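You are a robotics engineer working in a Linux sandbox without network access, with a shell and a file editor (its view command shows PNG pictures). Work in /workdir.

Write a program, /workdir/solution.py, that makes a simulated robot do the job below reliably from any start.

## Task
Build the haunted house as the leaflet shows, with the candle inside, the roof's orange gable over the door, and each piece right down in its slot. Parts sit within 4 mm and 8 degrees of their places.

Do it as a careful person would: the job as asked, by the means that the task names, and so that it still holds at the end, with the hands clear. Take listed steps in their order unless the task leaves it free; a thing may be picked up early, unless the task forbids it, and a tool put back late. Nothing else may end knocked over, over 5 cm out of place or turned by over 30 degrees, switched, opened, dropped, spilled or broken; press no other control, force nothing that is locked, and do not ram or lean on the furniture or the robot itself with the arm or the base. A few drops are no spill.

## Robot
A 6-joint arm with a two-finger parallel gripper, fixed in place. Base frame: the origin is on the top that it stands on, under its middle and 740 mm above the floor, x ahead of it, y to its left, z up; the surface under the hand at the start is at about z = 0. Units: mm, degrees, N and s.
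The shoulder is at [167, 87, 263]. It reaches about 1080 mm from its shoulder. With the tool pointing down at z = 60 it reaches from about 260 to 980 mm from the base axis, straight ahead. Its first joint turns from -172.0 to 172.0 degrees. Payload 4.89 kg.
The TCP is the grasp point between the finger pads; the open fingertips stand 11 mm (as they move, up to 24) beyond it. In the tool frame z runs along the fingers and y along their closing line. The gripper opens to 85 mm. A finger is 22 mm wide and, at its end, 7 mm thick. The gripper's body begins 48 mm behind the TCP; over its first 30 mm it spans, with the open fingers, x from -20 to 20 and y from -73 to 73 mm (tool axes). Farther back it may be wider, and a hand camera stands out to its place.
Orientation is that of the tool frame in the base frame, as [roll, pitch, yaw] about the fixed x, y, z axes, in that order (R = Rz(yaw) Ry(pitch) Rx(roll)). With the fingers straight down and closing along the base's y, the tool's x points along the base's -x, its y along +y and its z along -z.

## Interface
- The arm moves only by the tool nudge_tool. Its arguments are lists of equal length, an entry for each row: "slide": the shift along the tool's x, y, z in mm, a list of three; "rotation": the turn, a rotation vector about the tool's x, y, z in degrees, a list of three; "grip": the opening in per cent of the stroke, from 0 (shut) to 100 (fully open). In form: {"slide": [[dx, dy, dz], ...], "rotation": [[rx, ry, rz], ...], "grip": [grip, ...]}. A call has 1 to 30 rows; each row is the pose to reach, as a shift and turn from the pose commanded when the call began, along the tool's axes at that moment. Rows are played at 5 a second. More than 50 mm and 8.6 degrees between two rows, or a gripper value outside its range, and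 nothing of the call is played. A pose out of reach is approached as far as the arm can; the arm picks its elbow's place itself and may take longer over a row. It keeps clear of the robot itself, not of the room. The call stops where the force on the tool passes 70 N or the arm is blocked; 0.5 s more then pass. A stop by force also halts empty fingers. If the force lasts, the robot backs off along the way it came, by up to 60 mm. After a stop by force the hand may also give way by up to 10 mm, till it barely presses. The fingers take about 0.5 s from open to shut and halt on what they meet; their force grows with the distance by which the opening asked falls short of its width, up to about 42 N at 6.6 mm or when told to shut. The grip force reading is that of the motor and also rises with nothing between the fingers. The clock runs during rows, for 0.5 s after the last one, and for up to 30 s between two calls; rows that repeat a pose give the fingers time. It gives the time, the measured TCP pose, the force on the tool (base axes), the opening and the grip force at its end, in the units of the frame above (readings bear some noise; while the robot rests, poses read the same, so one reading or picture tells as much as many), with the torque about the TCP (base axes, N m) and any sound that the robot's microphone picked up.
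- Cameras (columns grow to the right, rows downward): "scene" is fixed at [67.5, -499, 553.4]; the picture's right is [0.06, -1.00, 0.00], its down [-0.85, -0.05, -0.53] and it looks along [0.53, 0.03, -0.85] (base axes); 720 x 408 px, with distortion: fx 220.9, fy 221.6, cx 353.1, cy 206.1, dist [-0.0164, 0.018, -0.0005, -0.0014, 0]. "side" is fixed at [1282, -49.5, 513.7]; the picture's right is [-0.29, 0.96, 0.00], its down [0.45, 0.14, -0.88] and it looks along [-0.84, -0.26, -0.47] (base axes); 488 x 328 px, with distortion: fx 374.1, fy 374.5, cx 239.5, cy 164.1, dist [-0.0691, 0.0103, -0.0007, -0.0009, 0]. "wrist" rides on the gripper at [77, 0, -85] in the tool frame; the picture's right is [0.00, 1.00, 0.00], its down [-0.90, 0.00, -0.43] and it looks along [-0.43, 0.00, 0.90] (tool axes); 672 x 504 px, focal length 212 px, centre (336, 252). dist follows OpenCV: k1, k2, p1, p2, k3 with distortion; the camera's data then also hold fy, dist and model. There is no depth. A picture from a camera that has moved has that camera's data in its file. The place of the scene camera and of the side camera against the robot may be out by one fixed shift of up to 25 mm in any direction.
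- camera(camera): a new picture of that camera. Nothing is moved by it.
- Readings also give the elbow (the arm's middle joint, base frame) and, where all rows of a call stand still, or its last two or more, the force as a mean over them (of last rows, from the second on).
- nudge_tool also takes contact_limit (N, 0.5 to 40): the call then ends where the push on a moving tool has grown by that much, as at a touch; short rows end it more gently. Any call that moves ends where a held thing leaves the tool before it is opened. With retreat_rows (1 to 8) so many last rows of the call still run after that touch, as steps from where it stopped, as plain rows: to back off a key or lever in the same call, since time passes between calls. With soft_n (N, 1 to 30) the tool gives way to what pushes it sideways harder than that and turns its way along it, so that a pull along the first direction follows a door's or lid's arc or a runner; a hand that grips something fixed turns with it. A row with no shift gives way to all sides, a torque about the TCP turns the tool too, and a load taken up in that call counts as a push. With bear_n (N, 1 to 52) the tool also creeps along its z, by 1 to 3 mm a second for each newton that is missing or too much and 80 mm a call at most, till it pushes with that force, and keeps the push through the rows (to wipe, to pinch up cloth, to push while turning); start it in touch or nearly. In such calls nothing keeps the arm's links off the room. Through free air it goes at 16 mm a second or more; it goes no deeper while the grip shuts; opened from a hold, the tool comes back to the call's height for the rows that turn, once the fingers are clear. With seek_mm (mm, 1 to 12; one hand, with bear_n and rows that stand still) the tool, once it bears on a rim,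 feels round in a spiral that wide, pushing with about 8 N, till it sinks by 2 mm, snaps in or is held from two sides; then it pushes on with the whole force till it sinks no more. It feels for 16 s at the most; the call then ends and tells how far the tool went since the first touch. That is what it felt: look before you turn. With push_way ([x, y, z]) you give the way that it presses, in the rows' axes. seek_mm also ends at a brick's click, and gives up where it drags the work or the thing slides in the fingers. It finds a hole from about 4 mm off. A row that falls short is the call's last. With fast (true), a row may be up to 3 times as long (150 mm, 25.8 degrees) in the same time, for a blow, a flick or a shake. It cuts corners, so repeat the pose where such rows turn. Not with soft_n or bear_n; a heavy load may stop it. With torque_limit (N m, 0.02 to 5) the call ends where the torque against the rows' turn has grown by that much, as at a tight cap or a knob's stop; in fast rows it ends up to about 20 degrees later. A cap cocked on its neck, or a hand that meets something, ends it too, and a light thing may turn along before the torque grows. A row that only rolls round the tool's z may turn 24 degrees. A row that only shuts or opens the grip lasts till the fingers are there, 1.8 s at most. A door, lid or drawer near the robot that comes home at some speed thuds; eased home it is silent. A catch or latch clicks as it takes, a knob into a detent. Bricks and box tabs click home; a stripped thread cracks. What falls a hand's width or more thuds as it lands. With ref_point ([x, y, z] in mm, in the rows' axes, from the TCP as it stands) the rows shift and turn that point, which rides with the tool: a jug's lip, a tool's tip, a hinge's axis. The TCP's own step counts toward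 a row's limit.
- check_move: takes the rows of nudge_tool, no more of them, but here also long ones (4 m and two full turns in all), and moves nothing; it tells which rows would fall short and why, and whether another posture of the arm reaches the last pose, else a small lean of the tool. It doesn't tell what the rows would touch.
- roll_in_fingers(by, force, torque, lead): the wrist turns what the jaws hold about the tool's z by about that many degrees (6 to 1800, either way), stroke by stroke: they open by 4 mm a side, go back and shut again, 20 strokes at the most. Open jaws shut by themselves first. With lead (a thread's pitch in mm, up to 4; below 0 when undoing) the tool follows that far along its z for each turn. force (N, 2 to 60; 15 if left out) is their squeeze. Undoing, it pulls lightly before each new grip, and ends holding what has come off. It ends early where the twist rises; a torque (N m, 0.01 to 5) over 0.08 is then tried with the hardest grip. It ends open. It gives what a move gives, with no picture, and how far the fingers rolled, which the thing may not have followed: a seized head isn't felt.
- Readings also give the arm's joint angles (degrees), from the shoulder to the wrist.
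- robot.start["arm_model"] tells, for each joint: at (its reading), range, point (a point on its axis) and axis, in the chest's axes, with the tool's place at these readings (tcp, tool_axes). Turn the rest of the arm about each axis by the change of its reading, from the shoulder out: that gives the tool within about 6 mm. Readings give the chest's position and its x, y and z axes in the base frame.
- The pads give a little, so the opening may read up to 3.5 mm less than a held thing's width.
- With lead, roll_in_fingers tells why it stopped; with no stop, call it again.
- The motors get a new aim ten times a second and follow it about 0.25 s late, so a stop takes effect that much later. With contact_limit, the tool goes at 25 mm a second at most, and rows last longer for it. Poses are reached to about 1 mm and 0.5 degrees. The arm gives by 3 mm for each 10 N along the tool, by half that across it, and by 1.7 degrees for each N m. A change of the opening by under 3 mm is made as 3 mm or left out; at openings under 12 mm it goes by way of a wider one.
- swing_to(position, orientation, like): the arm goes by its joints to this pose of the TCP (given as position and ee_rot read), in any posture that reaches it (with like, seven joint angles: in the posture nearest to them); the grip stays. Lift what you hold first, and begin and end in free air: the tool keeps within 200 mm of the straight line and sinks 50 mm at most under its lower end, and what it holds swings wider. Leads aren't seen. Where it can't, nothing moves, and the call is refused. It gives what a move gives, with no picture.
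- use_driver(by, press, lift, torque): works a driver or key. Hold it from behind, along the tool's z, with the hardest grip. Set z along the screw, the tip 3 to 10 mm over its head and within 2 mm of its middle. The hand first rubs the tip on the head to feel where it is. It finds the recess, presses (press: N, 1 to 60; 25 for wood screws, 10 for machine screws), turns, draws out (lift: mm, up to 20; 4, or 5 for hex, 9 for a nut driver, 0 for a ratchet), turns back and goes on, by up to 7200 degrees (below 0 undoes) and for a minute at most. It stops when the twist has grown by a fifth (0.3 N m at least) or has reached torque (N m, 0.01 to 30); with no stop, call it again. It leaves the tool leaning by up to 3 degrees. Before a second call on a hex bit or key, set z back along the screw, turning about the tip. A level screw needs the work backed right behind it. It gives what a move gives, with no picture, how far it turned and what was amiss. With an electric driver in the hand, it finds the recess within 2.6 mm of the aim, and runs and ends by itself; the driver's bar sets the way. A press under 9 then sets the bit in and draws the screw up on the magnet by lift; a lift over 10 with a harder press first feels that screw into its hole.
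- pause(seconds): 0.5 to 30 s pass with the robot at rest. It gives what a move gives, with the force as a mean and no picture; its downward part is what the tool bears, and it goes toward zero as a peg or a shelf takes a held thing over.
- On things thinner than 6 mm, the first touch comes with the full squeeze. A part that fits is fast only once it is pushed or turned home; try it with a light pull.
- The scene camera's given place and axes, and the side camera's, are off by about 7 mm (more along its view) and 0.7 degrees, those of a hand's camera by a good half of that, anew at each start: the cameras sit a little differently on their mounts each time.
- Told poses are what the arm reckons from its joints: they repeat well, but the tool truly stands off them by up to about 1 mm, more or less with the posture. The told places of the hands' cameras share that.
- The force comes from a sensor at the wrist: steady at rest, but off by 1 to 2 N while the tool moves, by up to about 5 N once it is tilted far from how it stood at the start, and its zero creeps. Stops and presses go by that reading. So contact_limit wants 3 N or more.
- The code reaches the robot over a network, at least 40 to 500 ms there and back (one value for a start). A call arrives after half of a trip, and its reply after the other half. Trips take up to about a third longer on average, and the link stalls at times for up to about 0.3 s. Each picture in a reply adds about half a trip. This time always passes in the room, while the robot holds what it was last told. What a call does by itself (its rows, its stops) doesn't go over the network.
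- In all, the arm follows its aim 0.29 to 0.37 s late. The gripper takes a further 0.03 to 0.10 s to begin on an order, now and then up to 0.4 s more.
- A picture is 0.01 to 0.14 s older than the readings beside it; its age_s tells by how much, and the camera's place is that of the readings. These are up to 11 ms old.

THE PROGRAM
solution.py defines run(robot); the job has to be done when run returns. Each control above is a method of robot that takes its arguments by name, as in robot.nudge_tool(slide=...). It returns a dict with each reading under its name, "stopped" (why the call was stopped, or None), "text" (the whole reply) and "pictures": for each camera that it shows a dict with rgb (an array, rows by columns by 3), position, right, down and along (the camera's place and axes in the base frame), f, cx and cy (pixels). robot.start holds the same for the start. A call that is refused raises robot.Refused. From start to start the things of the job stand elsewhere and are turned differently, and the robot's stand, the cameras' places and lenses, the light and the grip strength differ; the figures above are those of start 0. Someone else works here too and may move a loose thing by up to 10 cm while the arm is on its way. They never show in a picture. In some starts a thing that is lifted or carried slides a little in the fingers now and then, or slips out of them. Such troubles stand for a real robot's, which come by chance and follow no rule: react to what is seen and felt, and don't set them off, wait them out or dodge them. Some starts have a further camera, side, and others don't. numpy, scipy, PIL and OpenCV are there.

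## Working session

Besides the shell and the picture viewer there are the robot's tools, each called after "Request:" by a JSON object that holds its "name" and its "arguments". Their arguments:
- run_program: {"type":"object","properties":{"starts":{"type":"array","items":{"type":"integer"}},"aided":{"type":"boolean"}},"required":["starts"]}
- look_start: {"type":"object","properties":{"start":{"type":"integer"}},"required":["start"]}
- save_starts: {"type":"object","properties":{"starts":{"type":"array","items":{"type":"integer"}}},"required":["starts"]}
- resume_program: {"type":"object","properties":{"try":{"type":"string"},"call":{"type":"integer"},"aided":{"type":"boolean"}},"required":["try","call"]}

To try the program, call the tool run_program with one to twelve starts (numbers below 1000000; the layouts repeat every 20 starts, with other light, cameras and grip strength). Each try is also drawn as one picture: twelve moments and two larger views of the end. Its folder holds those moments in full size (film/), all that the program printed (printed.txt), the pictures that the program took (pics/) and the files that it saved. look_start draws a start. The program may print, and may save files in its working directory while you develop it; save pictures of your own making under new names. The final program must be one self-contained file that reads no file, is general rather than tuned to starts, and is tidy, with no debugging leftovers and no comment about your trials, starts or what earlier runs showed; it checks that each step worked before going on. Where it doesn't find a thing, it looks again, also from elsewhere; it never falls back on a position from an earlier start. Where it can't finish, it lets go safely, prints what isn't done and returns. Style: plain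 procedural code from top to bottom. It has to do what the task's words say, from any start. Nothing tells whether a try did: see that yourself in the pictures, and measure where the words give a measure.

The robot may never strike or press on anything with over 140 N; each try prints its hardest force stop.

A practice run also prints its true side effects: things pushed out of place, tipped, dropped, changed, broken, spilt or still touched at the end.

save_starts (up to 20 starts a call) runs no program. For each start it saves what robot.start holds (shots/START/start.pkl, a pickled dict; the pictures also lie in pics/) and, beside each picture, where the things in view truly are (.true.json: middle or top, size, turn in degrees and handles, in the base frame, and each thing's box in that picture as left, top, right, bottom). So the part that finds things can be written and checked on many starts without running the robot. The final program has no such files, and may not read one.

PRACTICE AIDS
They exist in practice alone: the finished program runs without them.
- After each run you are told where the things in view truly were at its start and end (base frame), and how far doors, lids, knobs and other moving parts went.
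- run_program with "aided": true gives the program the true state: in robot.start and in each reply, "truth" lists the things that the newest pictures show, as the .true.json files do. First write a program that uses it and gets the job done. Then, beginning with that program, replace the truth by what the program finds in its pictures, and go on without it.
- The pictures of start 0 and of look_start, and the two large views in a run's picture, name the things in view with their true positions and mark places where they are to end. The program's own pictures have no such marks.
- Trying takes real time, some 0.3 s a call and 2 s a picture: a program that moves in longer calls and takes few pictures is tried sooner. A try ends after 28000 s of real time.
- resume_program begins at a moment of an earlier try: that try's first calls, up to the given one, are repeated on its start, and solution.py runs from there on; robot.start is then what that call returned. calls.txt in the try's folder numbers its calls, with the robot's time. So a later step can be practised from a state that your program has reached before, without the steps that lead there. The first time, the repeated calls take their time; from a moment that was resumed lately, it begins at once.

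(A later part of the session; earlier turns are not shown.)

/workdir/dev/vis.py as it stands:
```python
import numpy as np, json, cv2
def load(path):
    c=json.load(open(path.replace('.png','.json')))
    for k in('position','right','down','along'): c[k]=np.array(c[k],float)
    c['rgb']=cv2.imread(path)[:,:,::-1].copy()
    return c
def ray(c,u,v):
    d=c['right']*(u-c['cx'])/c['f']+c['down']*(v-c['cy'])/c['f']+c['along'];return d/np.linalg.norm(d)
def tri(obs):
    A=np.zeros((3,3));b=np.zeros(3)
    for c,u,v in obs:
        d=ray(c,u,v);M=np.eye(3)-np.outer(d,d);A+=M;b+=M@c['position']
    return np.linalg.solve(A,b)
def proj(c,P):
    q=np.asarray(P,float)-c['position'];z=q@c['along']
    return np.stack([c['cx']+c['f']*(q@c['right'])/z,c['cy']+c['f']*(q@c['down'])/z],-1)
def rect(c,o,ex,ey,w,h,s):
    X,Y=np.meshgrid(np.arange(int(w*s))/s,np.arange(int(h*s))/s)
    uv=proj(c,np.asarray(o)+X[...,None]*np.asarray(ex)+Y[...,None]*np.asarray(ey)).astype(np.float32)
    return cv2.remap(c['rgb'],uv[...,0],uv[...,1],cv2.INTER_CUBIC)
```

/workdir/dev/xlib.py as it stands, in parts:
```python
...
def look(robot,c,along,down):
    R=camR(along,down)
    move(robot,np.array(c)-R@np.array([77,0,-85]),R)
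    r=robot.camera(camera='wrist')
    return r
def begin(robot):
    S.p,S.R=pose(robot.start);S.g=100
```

Request:
{"name": "run_program", "arguments": {"starts": [1], "aided": true}}

```text
start 1: the program ran to its end; ended at 35 s after 26 calls; force stops 0; side effects: none; picture: runs/004_start1/film.png
truly, at the start (base frame, mm): house plinth middle [490.0, -254.0, 15.0], turned -180.0 degrees; door wall middle [705.0, -389.0, 80.0], turned 180.0 degrees; window wall middle [850.0, -389.0, 80.0], turned -180.0 degrees; side wall middle [705.0, -304.0, 45.0], turned 180.0 degrees; side wall middle [850.0, -304.0, 45.0], turned 180.0 degrees; flameless candle middle [563.0, -127.0, 32.0], turned 112.0 degrees; house roof middle [255.0, -359.0, 52.0], turned 180.0 degrees; chimney middle [746.0, -176.0, 29.0], turned -136.0 degrees; wooden bat middle [285.0, -214.0, 33.0], turned 180.0 degrees; tree trunk middle [115.0, -384.0, 55.0], turned 180.0 degrees; tree crown middle [115.0, -294.0, 68.0], turned -180.0 degrees; picket fence middle [680.0, -224.0, 33.0], turned 180.0 degrees; picket fence middle [775.0, -224.0, 33.0], turned 180.0 degrees; gravestone middle [865.0, -224.0, 33.0], turned 180.0 degrees; wooden ghost middle [190.0, -214.0, 40.0], turned 180.0 degrees; house board middle [490.0, -274.0, 9.0], turned 180.0 degrees
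truly, at the end (base frame, mm): house plinth middle [490.0, -254.0, 15.0], turned -180.0 degrees; door wall middle [705.0, -389.0, 80.0], turned 180.0 degrees; window wall middle [850.0, -389.0, 80.0], turned -180.0 degrees; side wall middle [705.0, -304.0, 45.0], turned 180.0 degrees; side wall middle [850.0, -304.0, 45.0], turned 180.0 degrees; flameless candle middle [563.0, -127.0, 32.0], turned 112.0 degrees; house roof middle [255.0, -359.0, 52.0], turned 180.0 degrees; chimney middle [746.0, -176.0, 29.0], turned -136.0 degrees; wooden bat middle [285.0, -214.0, 33.0], turned 180.0 degrees; tree trunk middle [115.0, -384.0, 55.0], turned 180.0 degrees; tree crown middle [115.0, -294.0, 68.0], turned -180.0 degrees; picket fence middle [680.0, -224.0, 33.0], turned 180.0 degrees; picket fence middle [775.0, -224.0, 33.0], turned 180.0 degrees; gravestone middle [865.0, -224.0, 33.0], turned 180.0 degrees; wooden ghost middle [190.0, -214.0, 40.0], turned 180.0 degrees; haunted house leaflet middle [441.0, -547.0, 133.0], turned 180.0 degrees
591.  -585.   272.2] t=6.5 p=[591.1, -584.9, 271.6] r=[-179.8, 23.8, 90.1] F=[0.0, 0.1, -0.5] T=[-0.02, 0.03, -0.03] w=85.3 g=0.0 j=[-53.2, 36.2, 0.0, 75.7, 131.2, 104.1, 34.4] stop=None []
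[ 491.  -585.   272.2] t=9.0 p=[490.9, -584.6, 272.0] r=[-180.0, 24.0, 90.1] F=[0.0, -0.4, -0.6] T=[0.05, 0.03, -0.06] w=85.3 g=0.1 j=[-60.4, 27.5, 0.0, 90.4, 139.0, 101.5, 27.4] stop=None []
[ 391.  -585.   272.2] t=11.5 p=[390.9, -584.5, 271.8] r=[-180.0, 24.0, 90.1] F=[0.1, 0.1, -0.6] T=[0.0, 0.04, -0.04] w=85.3 g=0.1 j=[-68.9, 20.3, 0.0, 101.5, 144.4, 98.3, 19.3] stop=None []
[ 291.  -585.   272.2] t=13.8 p=[291.4, -584.4, 271.7] r=[-180.0, 24.0, 90.1] F=[0.9, -0.2, -0.8] T=[0.03, 0.12, -0.06] w=85.3 g=0.0 j=[-79.0, 14.5, 0.0, 109.9, 148.0, 94.4, 10.0] stop=None []
[ 291.  -542.5  198.6] t=16.2 p=[290.8, -542.4, 198.5] r=[-180.0, 24.0, 90.1] F=[0.2, -0.6, -0.7] T=[0.06, 0.03, -0.03] w=85.3 g=0.2 j=[-78.1, 17.2, 0.0, 120.3, 161.0, 94.8, 10.8] stop=None []
[ 391.  -542.5  198.6] t=18.6 p=[391.1, -542.0, 198.4] r=[180.0, 23.9, 90.1] F=[-0.8, -0.3, -0.6] T=[0.03, -0.07, 0.01] w=85.3 g=0.1 j=[-67.3, 22.7, 0.0, 111.6, 156.5, 99.0, 20.9] stop=None []
[ 491.  -542.5  198.6] t=21.0 p=[491.0, -541.8, 197.9] r=[180.0, 24.0, 90.1] F=[-0.6, -0.1, -0.5] T=[0.01, -0.05, 0.0] w=85.3 g=0.1 j=[-58.4, 29.3, 0.0, 100.3, 150.3, 102.3, 29.3] stop=None []
[ 591.  -542.5  198.6] t=23.4 p=[591.2, -542.3, 198.3] r=[180.0, 24.0, 90.1] F=[-0.5, 0.0, -0.7] T=[-0.01, -0.02, 0.0] w=85.3 g=0.1 j=[-51.0, 37.2, 0.0, 86.1, 142.3, 104.8, 36.4] stop=None []
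[ 591.  -502.5  129.3] t=25.7 p=[590.9, -502.7, 129.2] r=[180.0, 24.0, 90.1] F=[-0.2, -0.4, -0.1] T=[0.08, 0.0, -0.02] w=85.3 g=0.0 j=[-48.9, 40.2, 0.0, 93.2, 151.9, 105.5, 38.5] stop=None []
[ 491.  -502.5  129.3] t=28.0 p=[491.2, -502.1, 129.1] r=[180.0, 24.0, 90.1] F=[0.0, 0.0, -0.8] T=[0.01, 0.01, -0.05] w=85.3 g=0.0 j=[-56.3, 33.2, 0.0, 107.4, 160.9, 103.0, 31.3] stop=None []
[ 391.  -502.5  129.3] t=30.4 p=[390.8, -502.0, 129.3] r=[180.0, 24.0, 90.1] F=[0.1, -0.3, -0.9] T=[0.03, 0.03, -0.05] w=85.3 g=0.0 j=[-65.6, 27.5, 0.0, 119.2, 168.7, 99.6, 22.5] stop=None []
[ 331.  -502.5  129.3] t=32.6 p=[331.3, -502.2, 129.1] r=[180.0, 24.0, 90.1] F=[0.0, -0.5, -1.0] T=[0.04, -0.01, -0.04] w=85.3 g=0.0 j=[-72.1, 24.6, 0.0, 124.9, 172.5, 97.1, 16.4] stop=None []
[ 371.  -502.5  279.3] t=35.2 p=[371.1, -502.0, 279.4] r=[180.0, 24.0, 90.1] F=[-0.1, -0.3, -1.0] T=[0.03, -0.01, -0.03] w=85.3 g=0.1 j=[-67.6, 10.0, 0.0, 113.9, 146.3, 98.9, 20.5] stop=None []
```

```bash
cd /workdir; python3 -c "
import sys,glob;sys.path.insert(0,'dev')
from vis import *
fs=sorted(glob.glob('runs/004_start1/pics/*wrist.png'))[1:]
print(fs)
up=np.array([0,-0.5,0.866]);c=np.array([441,-452,0])
def panel(r,k):
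    i=r*4+(k if r!=1 else 3-k)
    o=c+up*(267-r*87)+[203-k*101.5,0,0]
    return rect(load(fs[i]),o,[-1,0,0],-up,102,90,4.5)
im=np.vstack([np.hstack([panel(r,k) for k in range(4)]) for r in range(3)])
cv2.imwrite('pics/leaflet.png',np.clip(255*(im[:,:,::-1]/200.)**0.75,0,255).astype('uint8'))
"
```

```text
['runs/004_start1/pics/004_wrist.png', 'runs/004_start1/pics/006_wrist.png', 'runs/004_start1/pics/008_wrist.png', 'runs/004_start1/pics/011_wrist.png', 'runs/004_start1/pics/013_wrist.png', 'runs/004_start1/pics/016_wrist.png', 'runs/004_start1/pics/018_wrist.png', 'runs/004_start1/pics/020_wrist.png', 'runs/004_start1/pics/023_wrist.png', 'runs/004_start1/pics/025_wrist.png', 'runs/004_start1/pics/028_wrist.png', 'runs/004_start1/pics/030_wrist.png']
```

View /workdir/pics/leaflet.png

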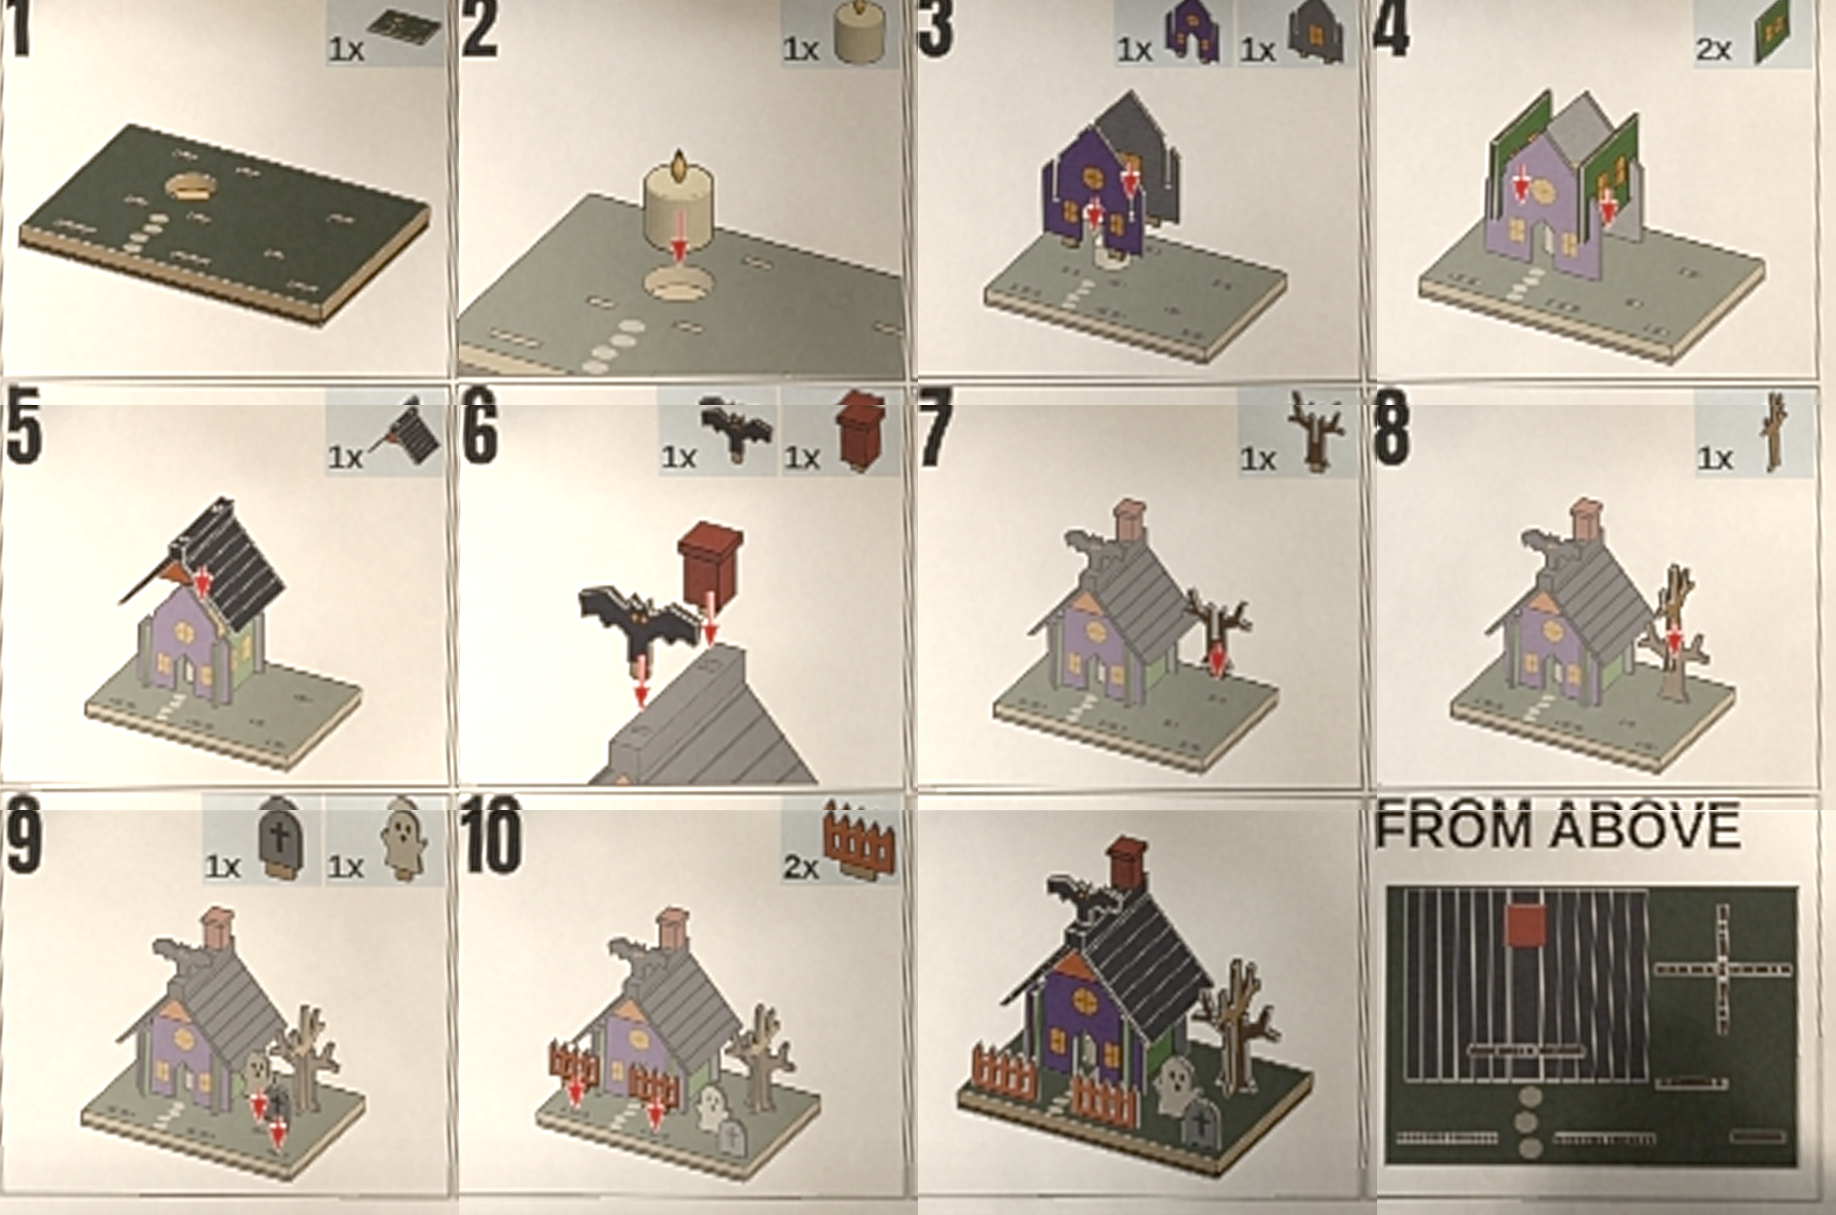

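```bash
cd /workdir; cat dev/xlib.py > solution.py; cat >> solution.py <<'E'
import builtins
def K(x,y,z): return np.array([490-x,-254-y,z],float)
def D(x,y,z): return np.array([-x,-y,z],float)
def run(robot):
    global print
    print=lambda *a:None
    begin(robot)
    dn=D(0,0,-1)
    def top(x,y,z,tilt=0,yaw=0):
        t=np.radians(tilt);a=np.radians(yaw);h=np.array([-np.sin(a),np.cos(a),0])
        al=D(*(h*np.sin(t)+[0,0,-np.cos(t)]));do=D(*(h*np.cos(t)+[0,0,np.sin(t)]))
        look(robot,K(x,y,z),al,do)
    top(0,0,330,25)
    top(0,0,180,25)
    top(-60,0,160,25)
    top(60,0,160,25)
    top(235,0,300,25)
    top(235,75,240,25)
    top(235,-40,220,45)
    top(235,-130,170,60)
    top(235,-40,300,25)
    top(350,-30,280,40)
    top(375,40,280,25)
    top(0,-100,300,25)
    top(-215,-150,150,60)
    top(-330,-150,150,60)
    top(-360,-60,220,60)
    top(-215,-60,220,60)
    top(-215,0,300,45)
    top(-290,100,300,25)
    top(-290,-70,290,25)
    top(-250,-130,160,25)
    top(-250,-130,300,25)
E
```

```text
(no output)
```

Request:
{"name": "run_program", "arguments": {"starts": [1], "aided": true}}

```text
start 1: the program ran to its end; ended at 56 s after 42 calls; force stops 0; side effects: none; picture: runs/005_start1/film.png
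truly, at the start (base frame, mm): house plinth middle [490.0, -254.0, 15.0], turned -180.0 degrees; door wall middle [705.0, -389.0, 80.0], turned 180.0 degrees; window wall middle [850.0, -389.0, 80.0], turned -180.0 degrees; side wall middle [705.0, -304.0, 45.0], turned 180.0 degrees; side wall middle [850.0, -304.0, 45.0], turned 180.0 degrees; flameless candle middle [563.0, -127.0, 32.0], turned 112.0 degrees; house roof middle [255.0, -359.0, 52.0], turned 180.0 degrees; chimney middle [746.0, -176.0, 29.0], turned -136.0 degrees; wooden bat middle [285.0, -214.0, 33.0], turned 180.0 degrees; tree trunk middle [115.0, -384.0, 55.0], turned 180.0 degrees; tree crown middle [115.0, -294.0, 68.0], turned -180.0 degrees; picket fence middle [680.0, -224.0, 33.0], turned 180.0 degrees; picket fence middle [775.0, -224.0, 33.0], turned 180.0 degrees; gravestone middle [865.0, -224.0, 33.0], turned 180.0 degrees; wooden ghost middle [190.0, -214.0, 40.0], turned 180.0 degrees; house board middle [490.0, -274.0, 9.0], turned 180.0 degrees
truly, at the end (base frame, mm): house plinth middle [490.0, -254.0, 15.0], turned -180.0 degrees; door wall middle [705.0, -389.0, 80.0], turned 180.0 degrees; window wall middle [850.0, -389.0, 80.0], turned -180.0 degrees; side wall middle [705.0, -304.0, 45.0], turned 180.0 degrees; side wall middle [850.0, -304.0, 45.0], turned 180.0 degrees; flameless candle middle [563.0, -127.0, 32.0], turned 112.0 degrees; house roof middle [255.0, -359.0, 52.0], turned 180.0 degrees; chimney middle [746.0, -176.0, 29.0], turned -136.0 degrees; wooden bat middle [285.0, -214.0, 33.0], turned 180.0 degrees; tree trunk middle [115.0, -384.0, 55.0], turned 180.0 degrees; tree crown middle [115.0, -294.0, 68.0], turned -180.0 degrees; picket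 fence middle [680.0, -224.0, 33.0], turned 180.0 degrees; picket fence middle [775.0, -224.0, 33.0], turned 180.0 degrees; gravestone middle [865.0, -224.0, 33.0], turned 180.0 degrees; wooden ghost middle [190.0, -214.0, 40.0], turned 180.0 degrees; house board middle [490.0, -274.0, 9.0], turned 180.0 degrees
```

```bash
cd /workdir; cat > dev/mont.py <<'E'
import sys,glob,cv2,numpy as np
# usage: mont.py run idx,idx.. cols scale [y0 y1 x0 x1]
run=glob.glob(f'/workdir/runs/{sys.argv[1]}_*')[0]
fs=sorted(glob.glob(run+'/pics/*wrist.png'))
idx=[int(i) for i in sys.argv[2].split(',')];cols=int(sys.argv[3]);sc=float(sys.argv[4])
c=[int(a) for a in sys.argv[5:9]] or [0,504,0,672]
ims=[]
for i in idx:
    im=cv2.imread(fs[i])[::-1,::-1][c[0]:c[1],c[2]:c[3]]
    im=cv2.resize(np.clip(255*(im/230.)**0.7,0,255).astype('uint8'),None,fx=sc,fy=sc,interpolation=cv2.INTER_CUBIC if sc>1 else cv2.INTER_AREA)
    cv2.putText(im,f'{i}:'+fs[i][-13:-10],(4,16),0,.55,(0,255,255),1);ims.append(im)
while len(ims)%cols: ims.append(ims[0]*0)
cv2.imwrite('/workdir/pics/a.png',np.vstack([np.hstack(ims[i:i+cols]) for i in range(0,len(ims),cols)]))
E
python3 dev/mont.py 005 2,5,6,7,8,9,10,11,13,14,15,16,17,18,20 3 1 150 504 0 672
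```

```text
(no output)
```

View /workdir/pics/a.png

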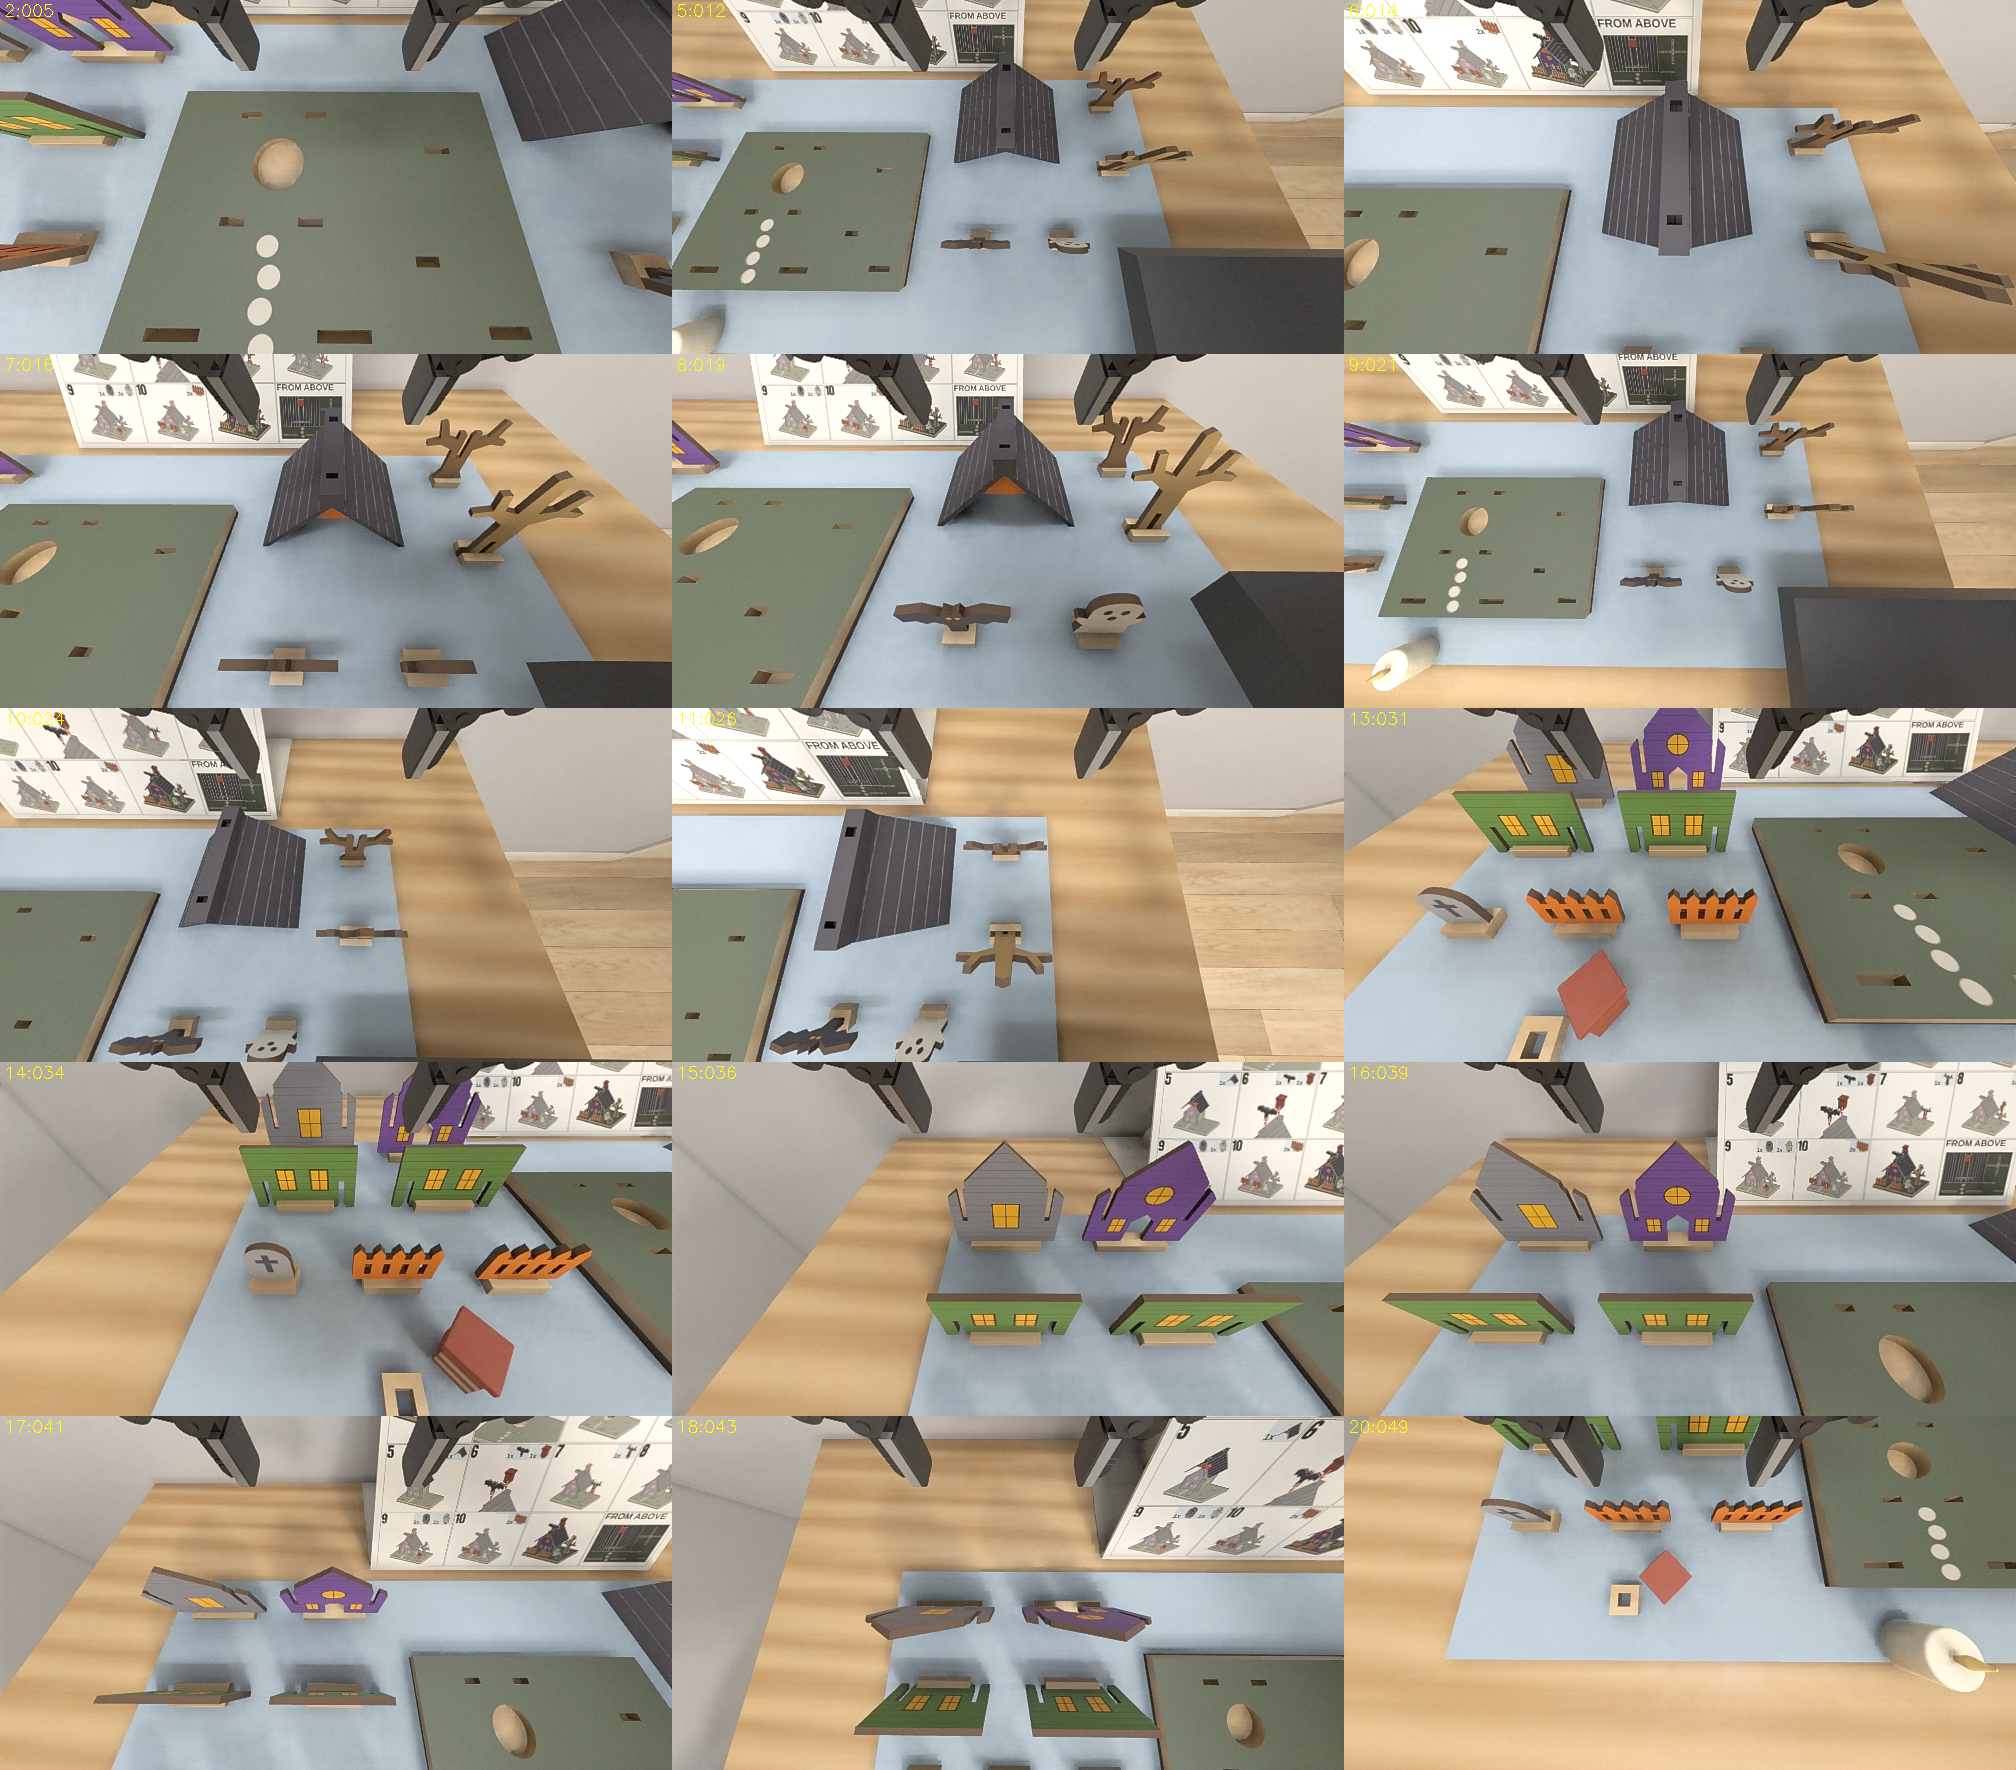

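```bash
cd /workdir; cat >> dev/vis.py <<'E'
from scipy.spatial.transform import Rotation as Rot
from scipy.ndimage import map_coordinates, gaussian_filter1d
def corr(c,x):
    C=np.array([c['right'],c['down'],c['along']]).T
    u,_,vt=np.linalg.svd(C);C=u@vt
    d=dict(c);d['position']=c['position']+C@x[:3]
    C=C@Rot.from_rotvec(x[3:6],degrees=True).as_matrix()
    d['right'],d['down'],d['along']=C.T
    if len(x)>6: d['cx']=c['cx']+x[6];d['cy']=c['cy']+x[7]; d['f']=c['f']+x[8]
    return d
def samp(img,uv):
    return cv2.remap(img,uv[...,0].astype(np.float32),uv[...,1].astype(np.float32),cv2.INTER_LINEAR)
E
cat > dev/cal1.py <<'E'
import sys,glob;sys.path.insert(0,'/workdir/dev')
from vis import *
from scipy.optimize import least_squares
fs=sorted(glob.glob('runs/005_start1/pics/*wrist.png'))
cs=[load(f) for f in fs]
def K(P): P=np.asarray(P,float);return np.stack([490-P[...,0],-254-P[...,1],P[...,2]],-1)
# green-ness edge of top face
cor=np.array([[-125,-85,24],[125,-85,24],[125,85,24],[-125,85,24]],float)
P=[];T=[]
for i in range(4):
    a,b=cor[i],cor[(i+1)%4]
    for t in np.linspace(.04,.96,30): P.append(a+(b-a)*t);T.append((b-a)/np.linalg.norm(b-a))
P=np.array(P);T=np.array(T);N=np.cross(T,[0,0,1])
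x=np.zeros(6)
for it,rng in enumerate((12,6,3,3)):
    obs=[]
    for c0 in cs:
        c=corr(c0,x);uv=proj(c,K(P));t=proj(c,K(P+T))-uv;n=np.stack([t[:,1],-t[:,0]],1);n/=np.linalg.norm(n,axis=1)[:,None]
        n*=np.sign(np.sum((proj(c,K(P+N))-uv)*n,1))[:,None]
        ok=(uv[:,0]>15)&(uv[:,0]<657)&(uv[:,1]>15)&(uv[:,1]<290)&((K(P)-c['position'])@c['along']>50)
        if ok.sum()<5: obs.append(None);continue
        s=np.arange(-rng-3,rng+3.01,.25)
        pr=samp(c['rgb'].astype(np.float32),uv[ok,None]+n[ok,None]*s[None,:,None])
        ins=pr[:,:6].mean(1);good=(ins[:,1]>ins[:,0]*1.03)&(ins[:,1]>ins[:,2]*1.1)
        g=np.linalg.norm(gaussian_filter1d(pr,2.5,axis=1,order=1),axis=2)
        e=[]
        for gi in g:
            pk=[k for k in range(8,len(s)-8) if gi[k]>=gi[k-1] and gi[k]>gi[k+1] and gi[k]>1.8]
            e.append(s[pk[0]] if pk else np.nan)
        e=np.array(e);good&=np.isfinite(e)
        obs.append((c0,P[ok][good],(uv[ok]+n[ok]*e[:,None])[good],n[ok][good]))
    def res(x): return np.concatenate([np.sum((proj(corr(o[0],x),K(o[1]))-o[2])*o[3],1) for o in obs if o])
    r=least_squares(res,x,loss='soft_l1',f_scale=.3);x=r.x;print(x.round(3),len(r.fun),np.median(abs(r.fun)))
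for i,o in enumerate(obs):
    if o: e=np.sum((proj(corr(o[0],x),K(o[1]))-o[2])*o[3],1);print(i,len(e),np.round(np.median(e),2),np.round(np.median(abs(e)),2),end='; ')
np.save('dev/x005.npy',x)
im=np.median([rect(corr(cs[i],x),K([-130,90,24]),[-1,0,0],[0,1,0],260,180,6) for i in (2,)],axis=0).astype('uint8')
im=np.clip(255*(im/200.)**0.7,0,255).astype('uint8')
for X in range(-120,130,10): cv2.line(im,((X+130)*6,0),((X+130)*6,14),(255,0,0));cv2.putText(im,str(X),((X+130)*6-10,28),0,.4,(255,0,0))
for Y in range(-80,90,10): cv2.line(im,(0,(90-Y)*6),(14,(90-Y)*6),(255,0,0));cv2.putText(im,str(Y),(16,(90-Y)*6+4),0,.4,(255,0,0))
cv2.imwrite('pics/a.png',im[:,:,::-1])
E
python3 dev/cal1.py
```

```text
[-3.236  2.184 -4.168 -0.362  0.329 -0.118] 1411 0.1698114076080809
[-3.229  2.122 -4.192 -0.374  0.325 -0.119] 1510 0.23237484661026567
[-3.206  2.111 -4.173 -0.376  0.325 -0.121] 1482 0.2330374965219681
[-3.204  2.102 -4.181 -0.377  0.326 -0.121] 1481 0.2460786287377638
0 117 -0.0 0.25; 1 119 0.0 0.0; 2 86 -0.0 0.01; 3 74 -0.01 0.25; 4 73 0.0 0.25; 5 107 -0.01 0.25; 6 40 -0.37 0.5; 7 52 0.0 0.0; 8 55 0.0 0.0; 9 119 -0.0 0.01; 10 43 0.0 0.24; 11 40 0.01 0.25; 12 118 -0.0 0.0; 13 48 -0.0 0.23; 14 28 0.25 0.25; 15 12 -0.25 0.25; 16 36 0.0 0.13; 17 41 -0.25 0.25; 18 34 -0.25 0.25; 19 101 -0.0 0.25; 20 20 -0.01 0.01; 21 118 -0.0 0.0; 
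```

View /workdir/pics/a.png

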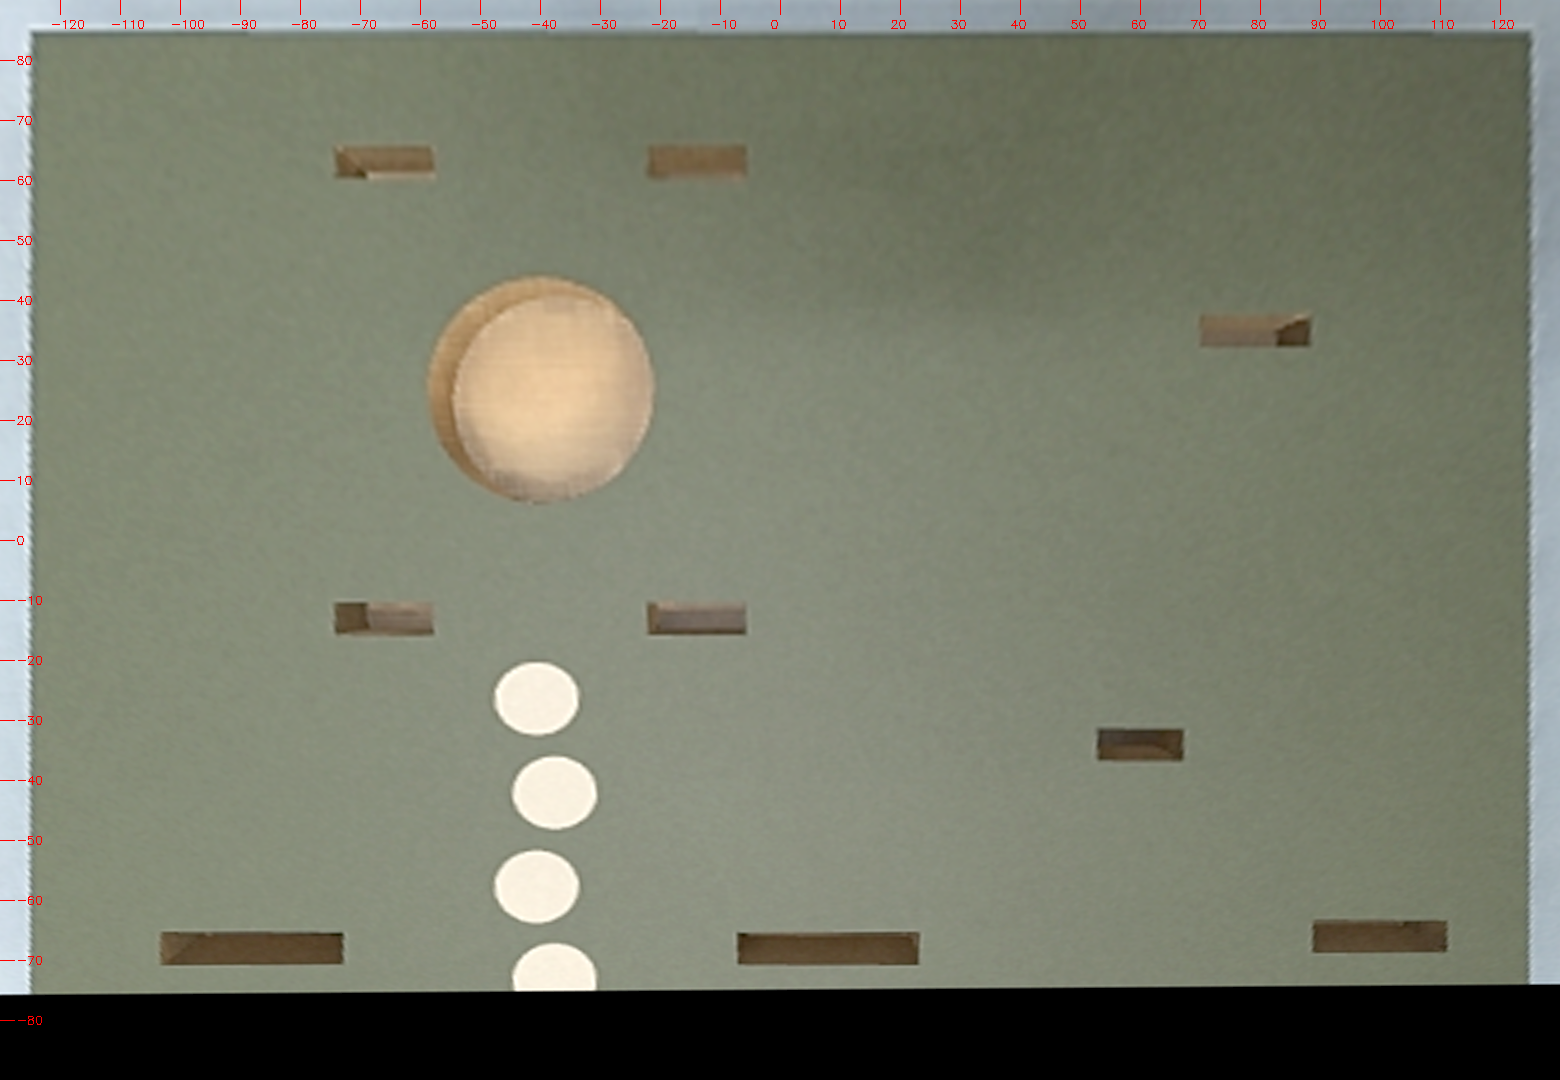

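```bash
cd /workdir; cat > dev/faces.py <<'E'
import sys,glob;sys.path.insert(0,'/workdir/dev')
from vis import *
fs=sorted(glob.glob('runs/005_start1/pics/*wrist.png'));x=np.load('dev/x005.npy')
def K(P): P=np.asarray(P,float);return np.stack([490-P[...,0],-254-P[...,1],P[...,2]],-1)
def face(i,X,Y,w,h,s=5):
    im=rect(corr(load(fs[i]),x),K([X-w/2,Y,h]),[-1,0,0],[0,0,-1],w,h,s)
    im=np.clip(255*(im/200.)**0.7,0,255).astype('uint8')
    for a in range(-int(w/20)*10,int(w/2),10): u=int((a+w/2)*s);cv2.line(im,(u,0),(u,8),(255,0,0));cv2.putText(im,str(a),(u-8,20),0,.35,(255,0,0))
    for z in range(10,h,10): cv2.line(im,(0,(h-z)*s),(8,(h-z)*s),(255,0,0));cv2.putText(im,str(z),(9,(h-z)*s+4),0,.35,(255,0,0))
    return im
r1=np.hstack([face(16,-215,132.5,124,160),face(15,-360,132.5,124,160),face(8,375,37.5,90,160)])
r2=np.hstack([face(13,-215,47.5,112,110),face(8,375,127.5,90,110),face(8,235,47,156,110)])
r3=np.hstack([face(13,-190,-32.5,70,80),face(14,-375,-32.5,50,80),face(8,205,-42.5,80,80),face(8,300,-42.5,56,80)])
W=max(r.shape[1] for r in(r1,r2,r3))
cv2.imwrite('pics/a.png',np.vstack([np.pad(r,((0,0),(0,W-r.shape[1]),(0,0))) for r in(r1,r2,r3)])[:,:,::-1])
E
python3 dev/faces.py
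```

```text
(no output)
```

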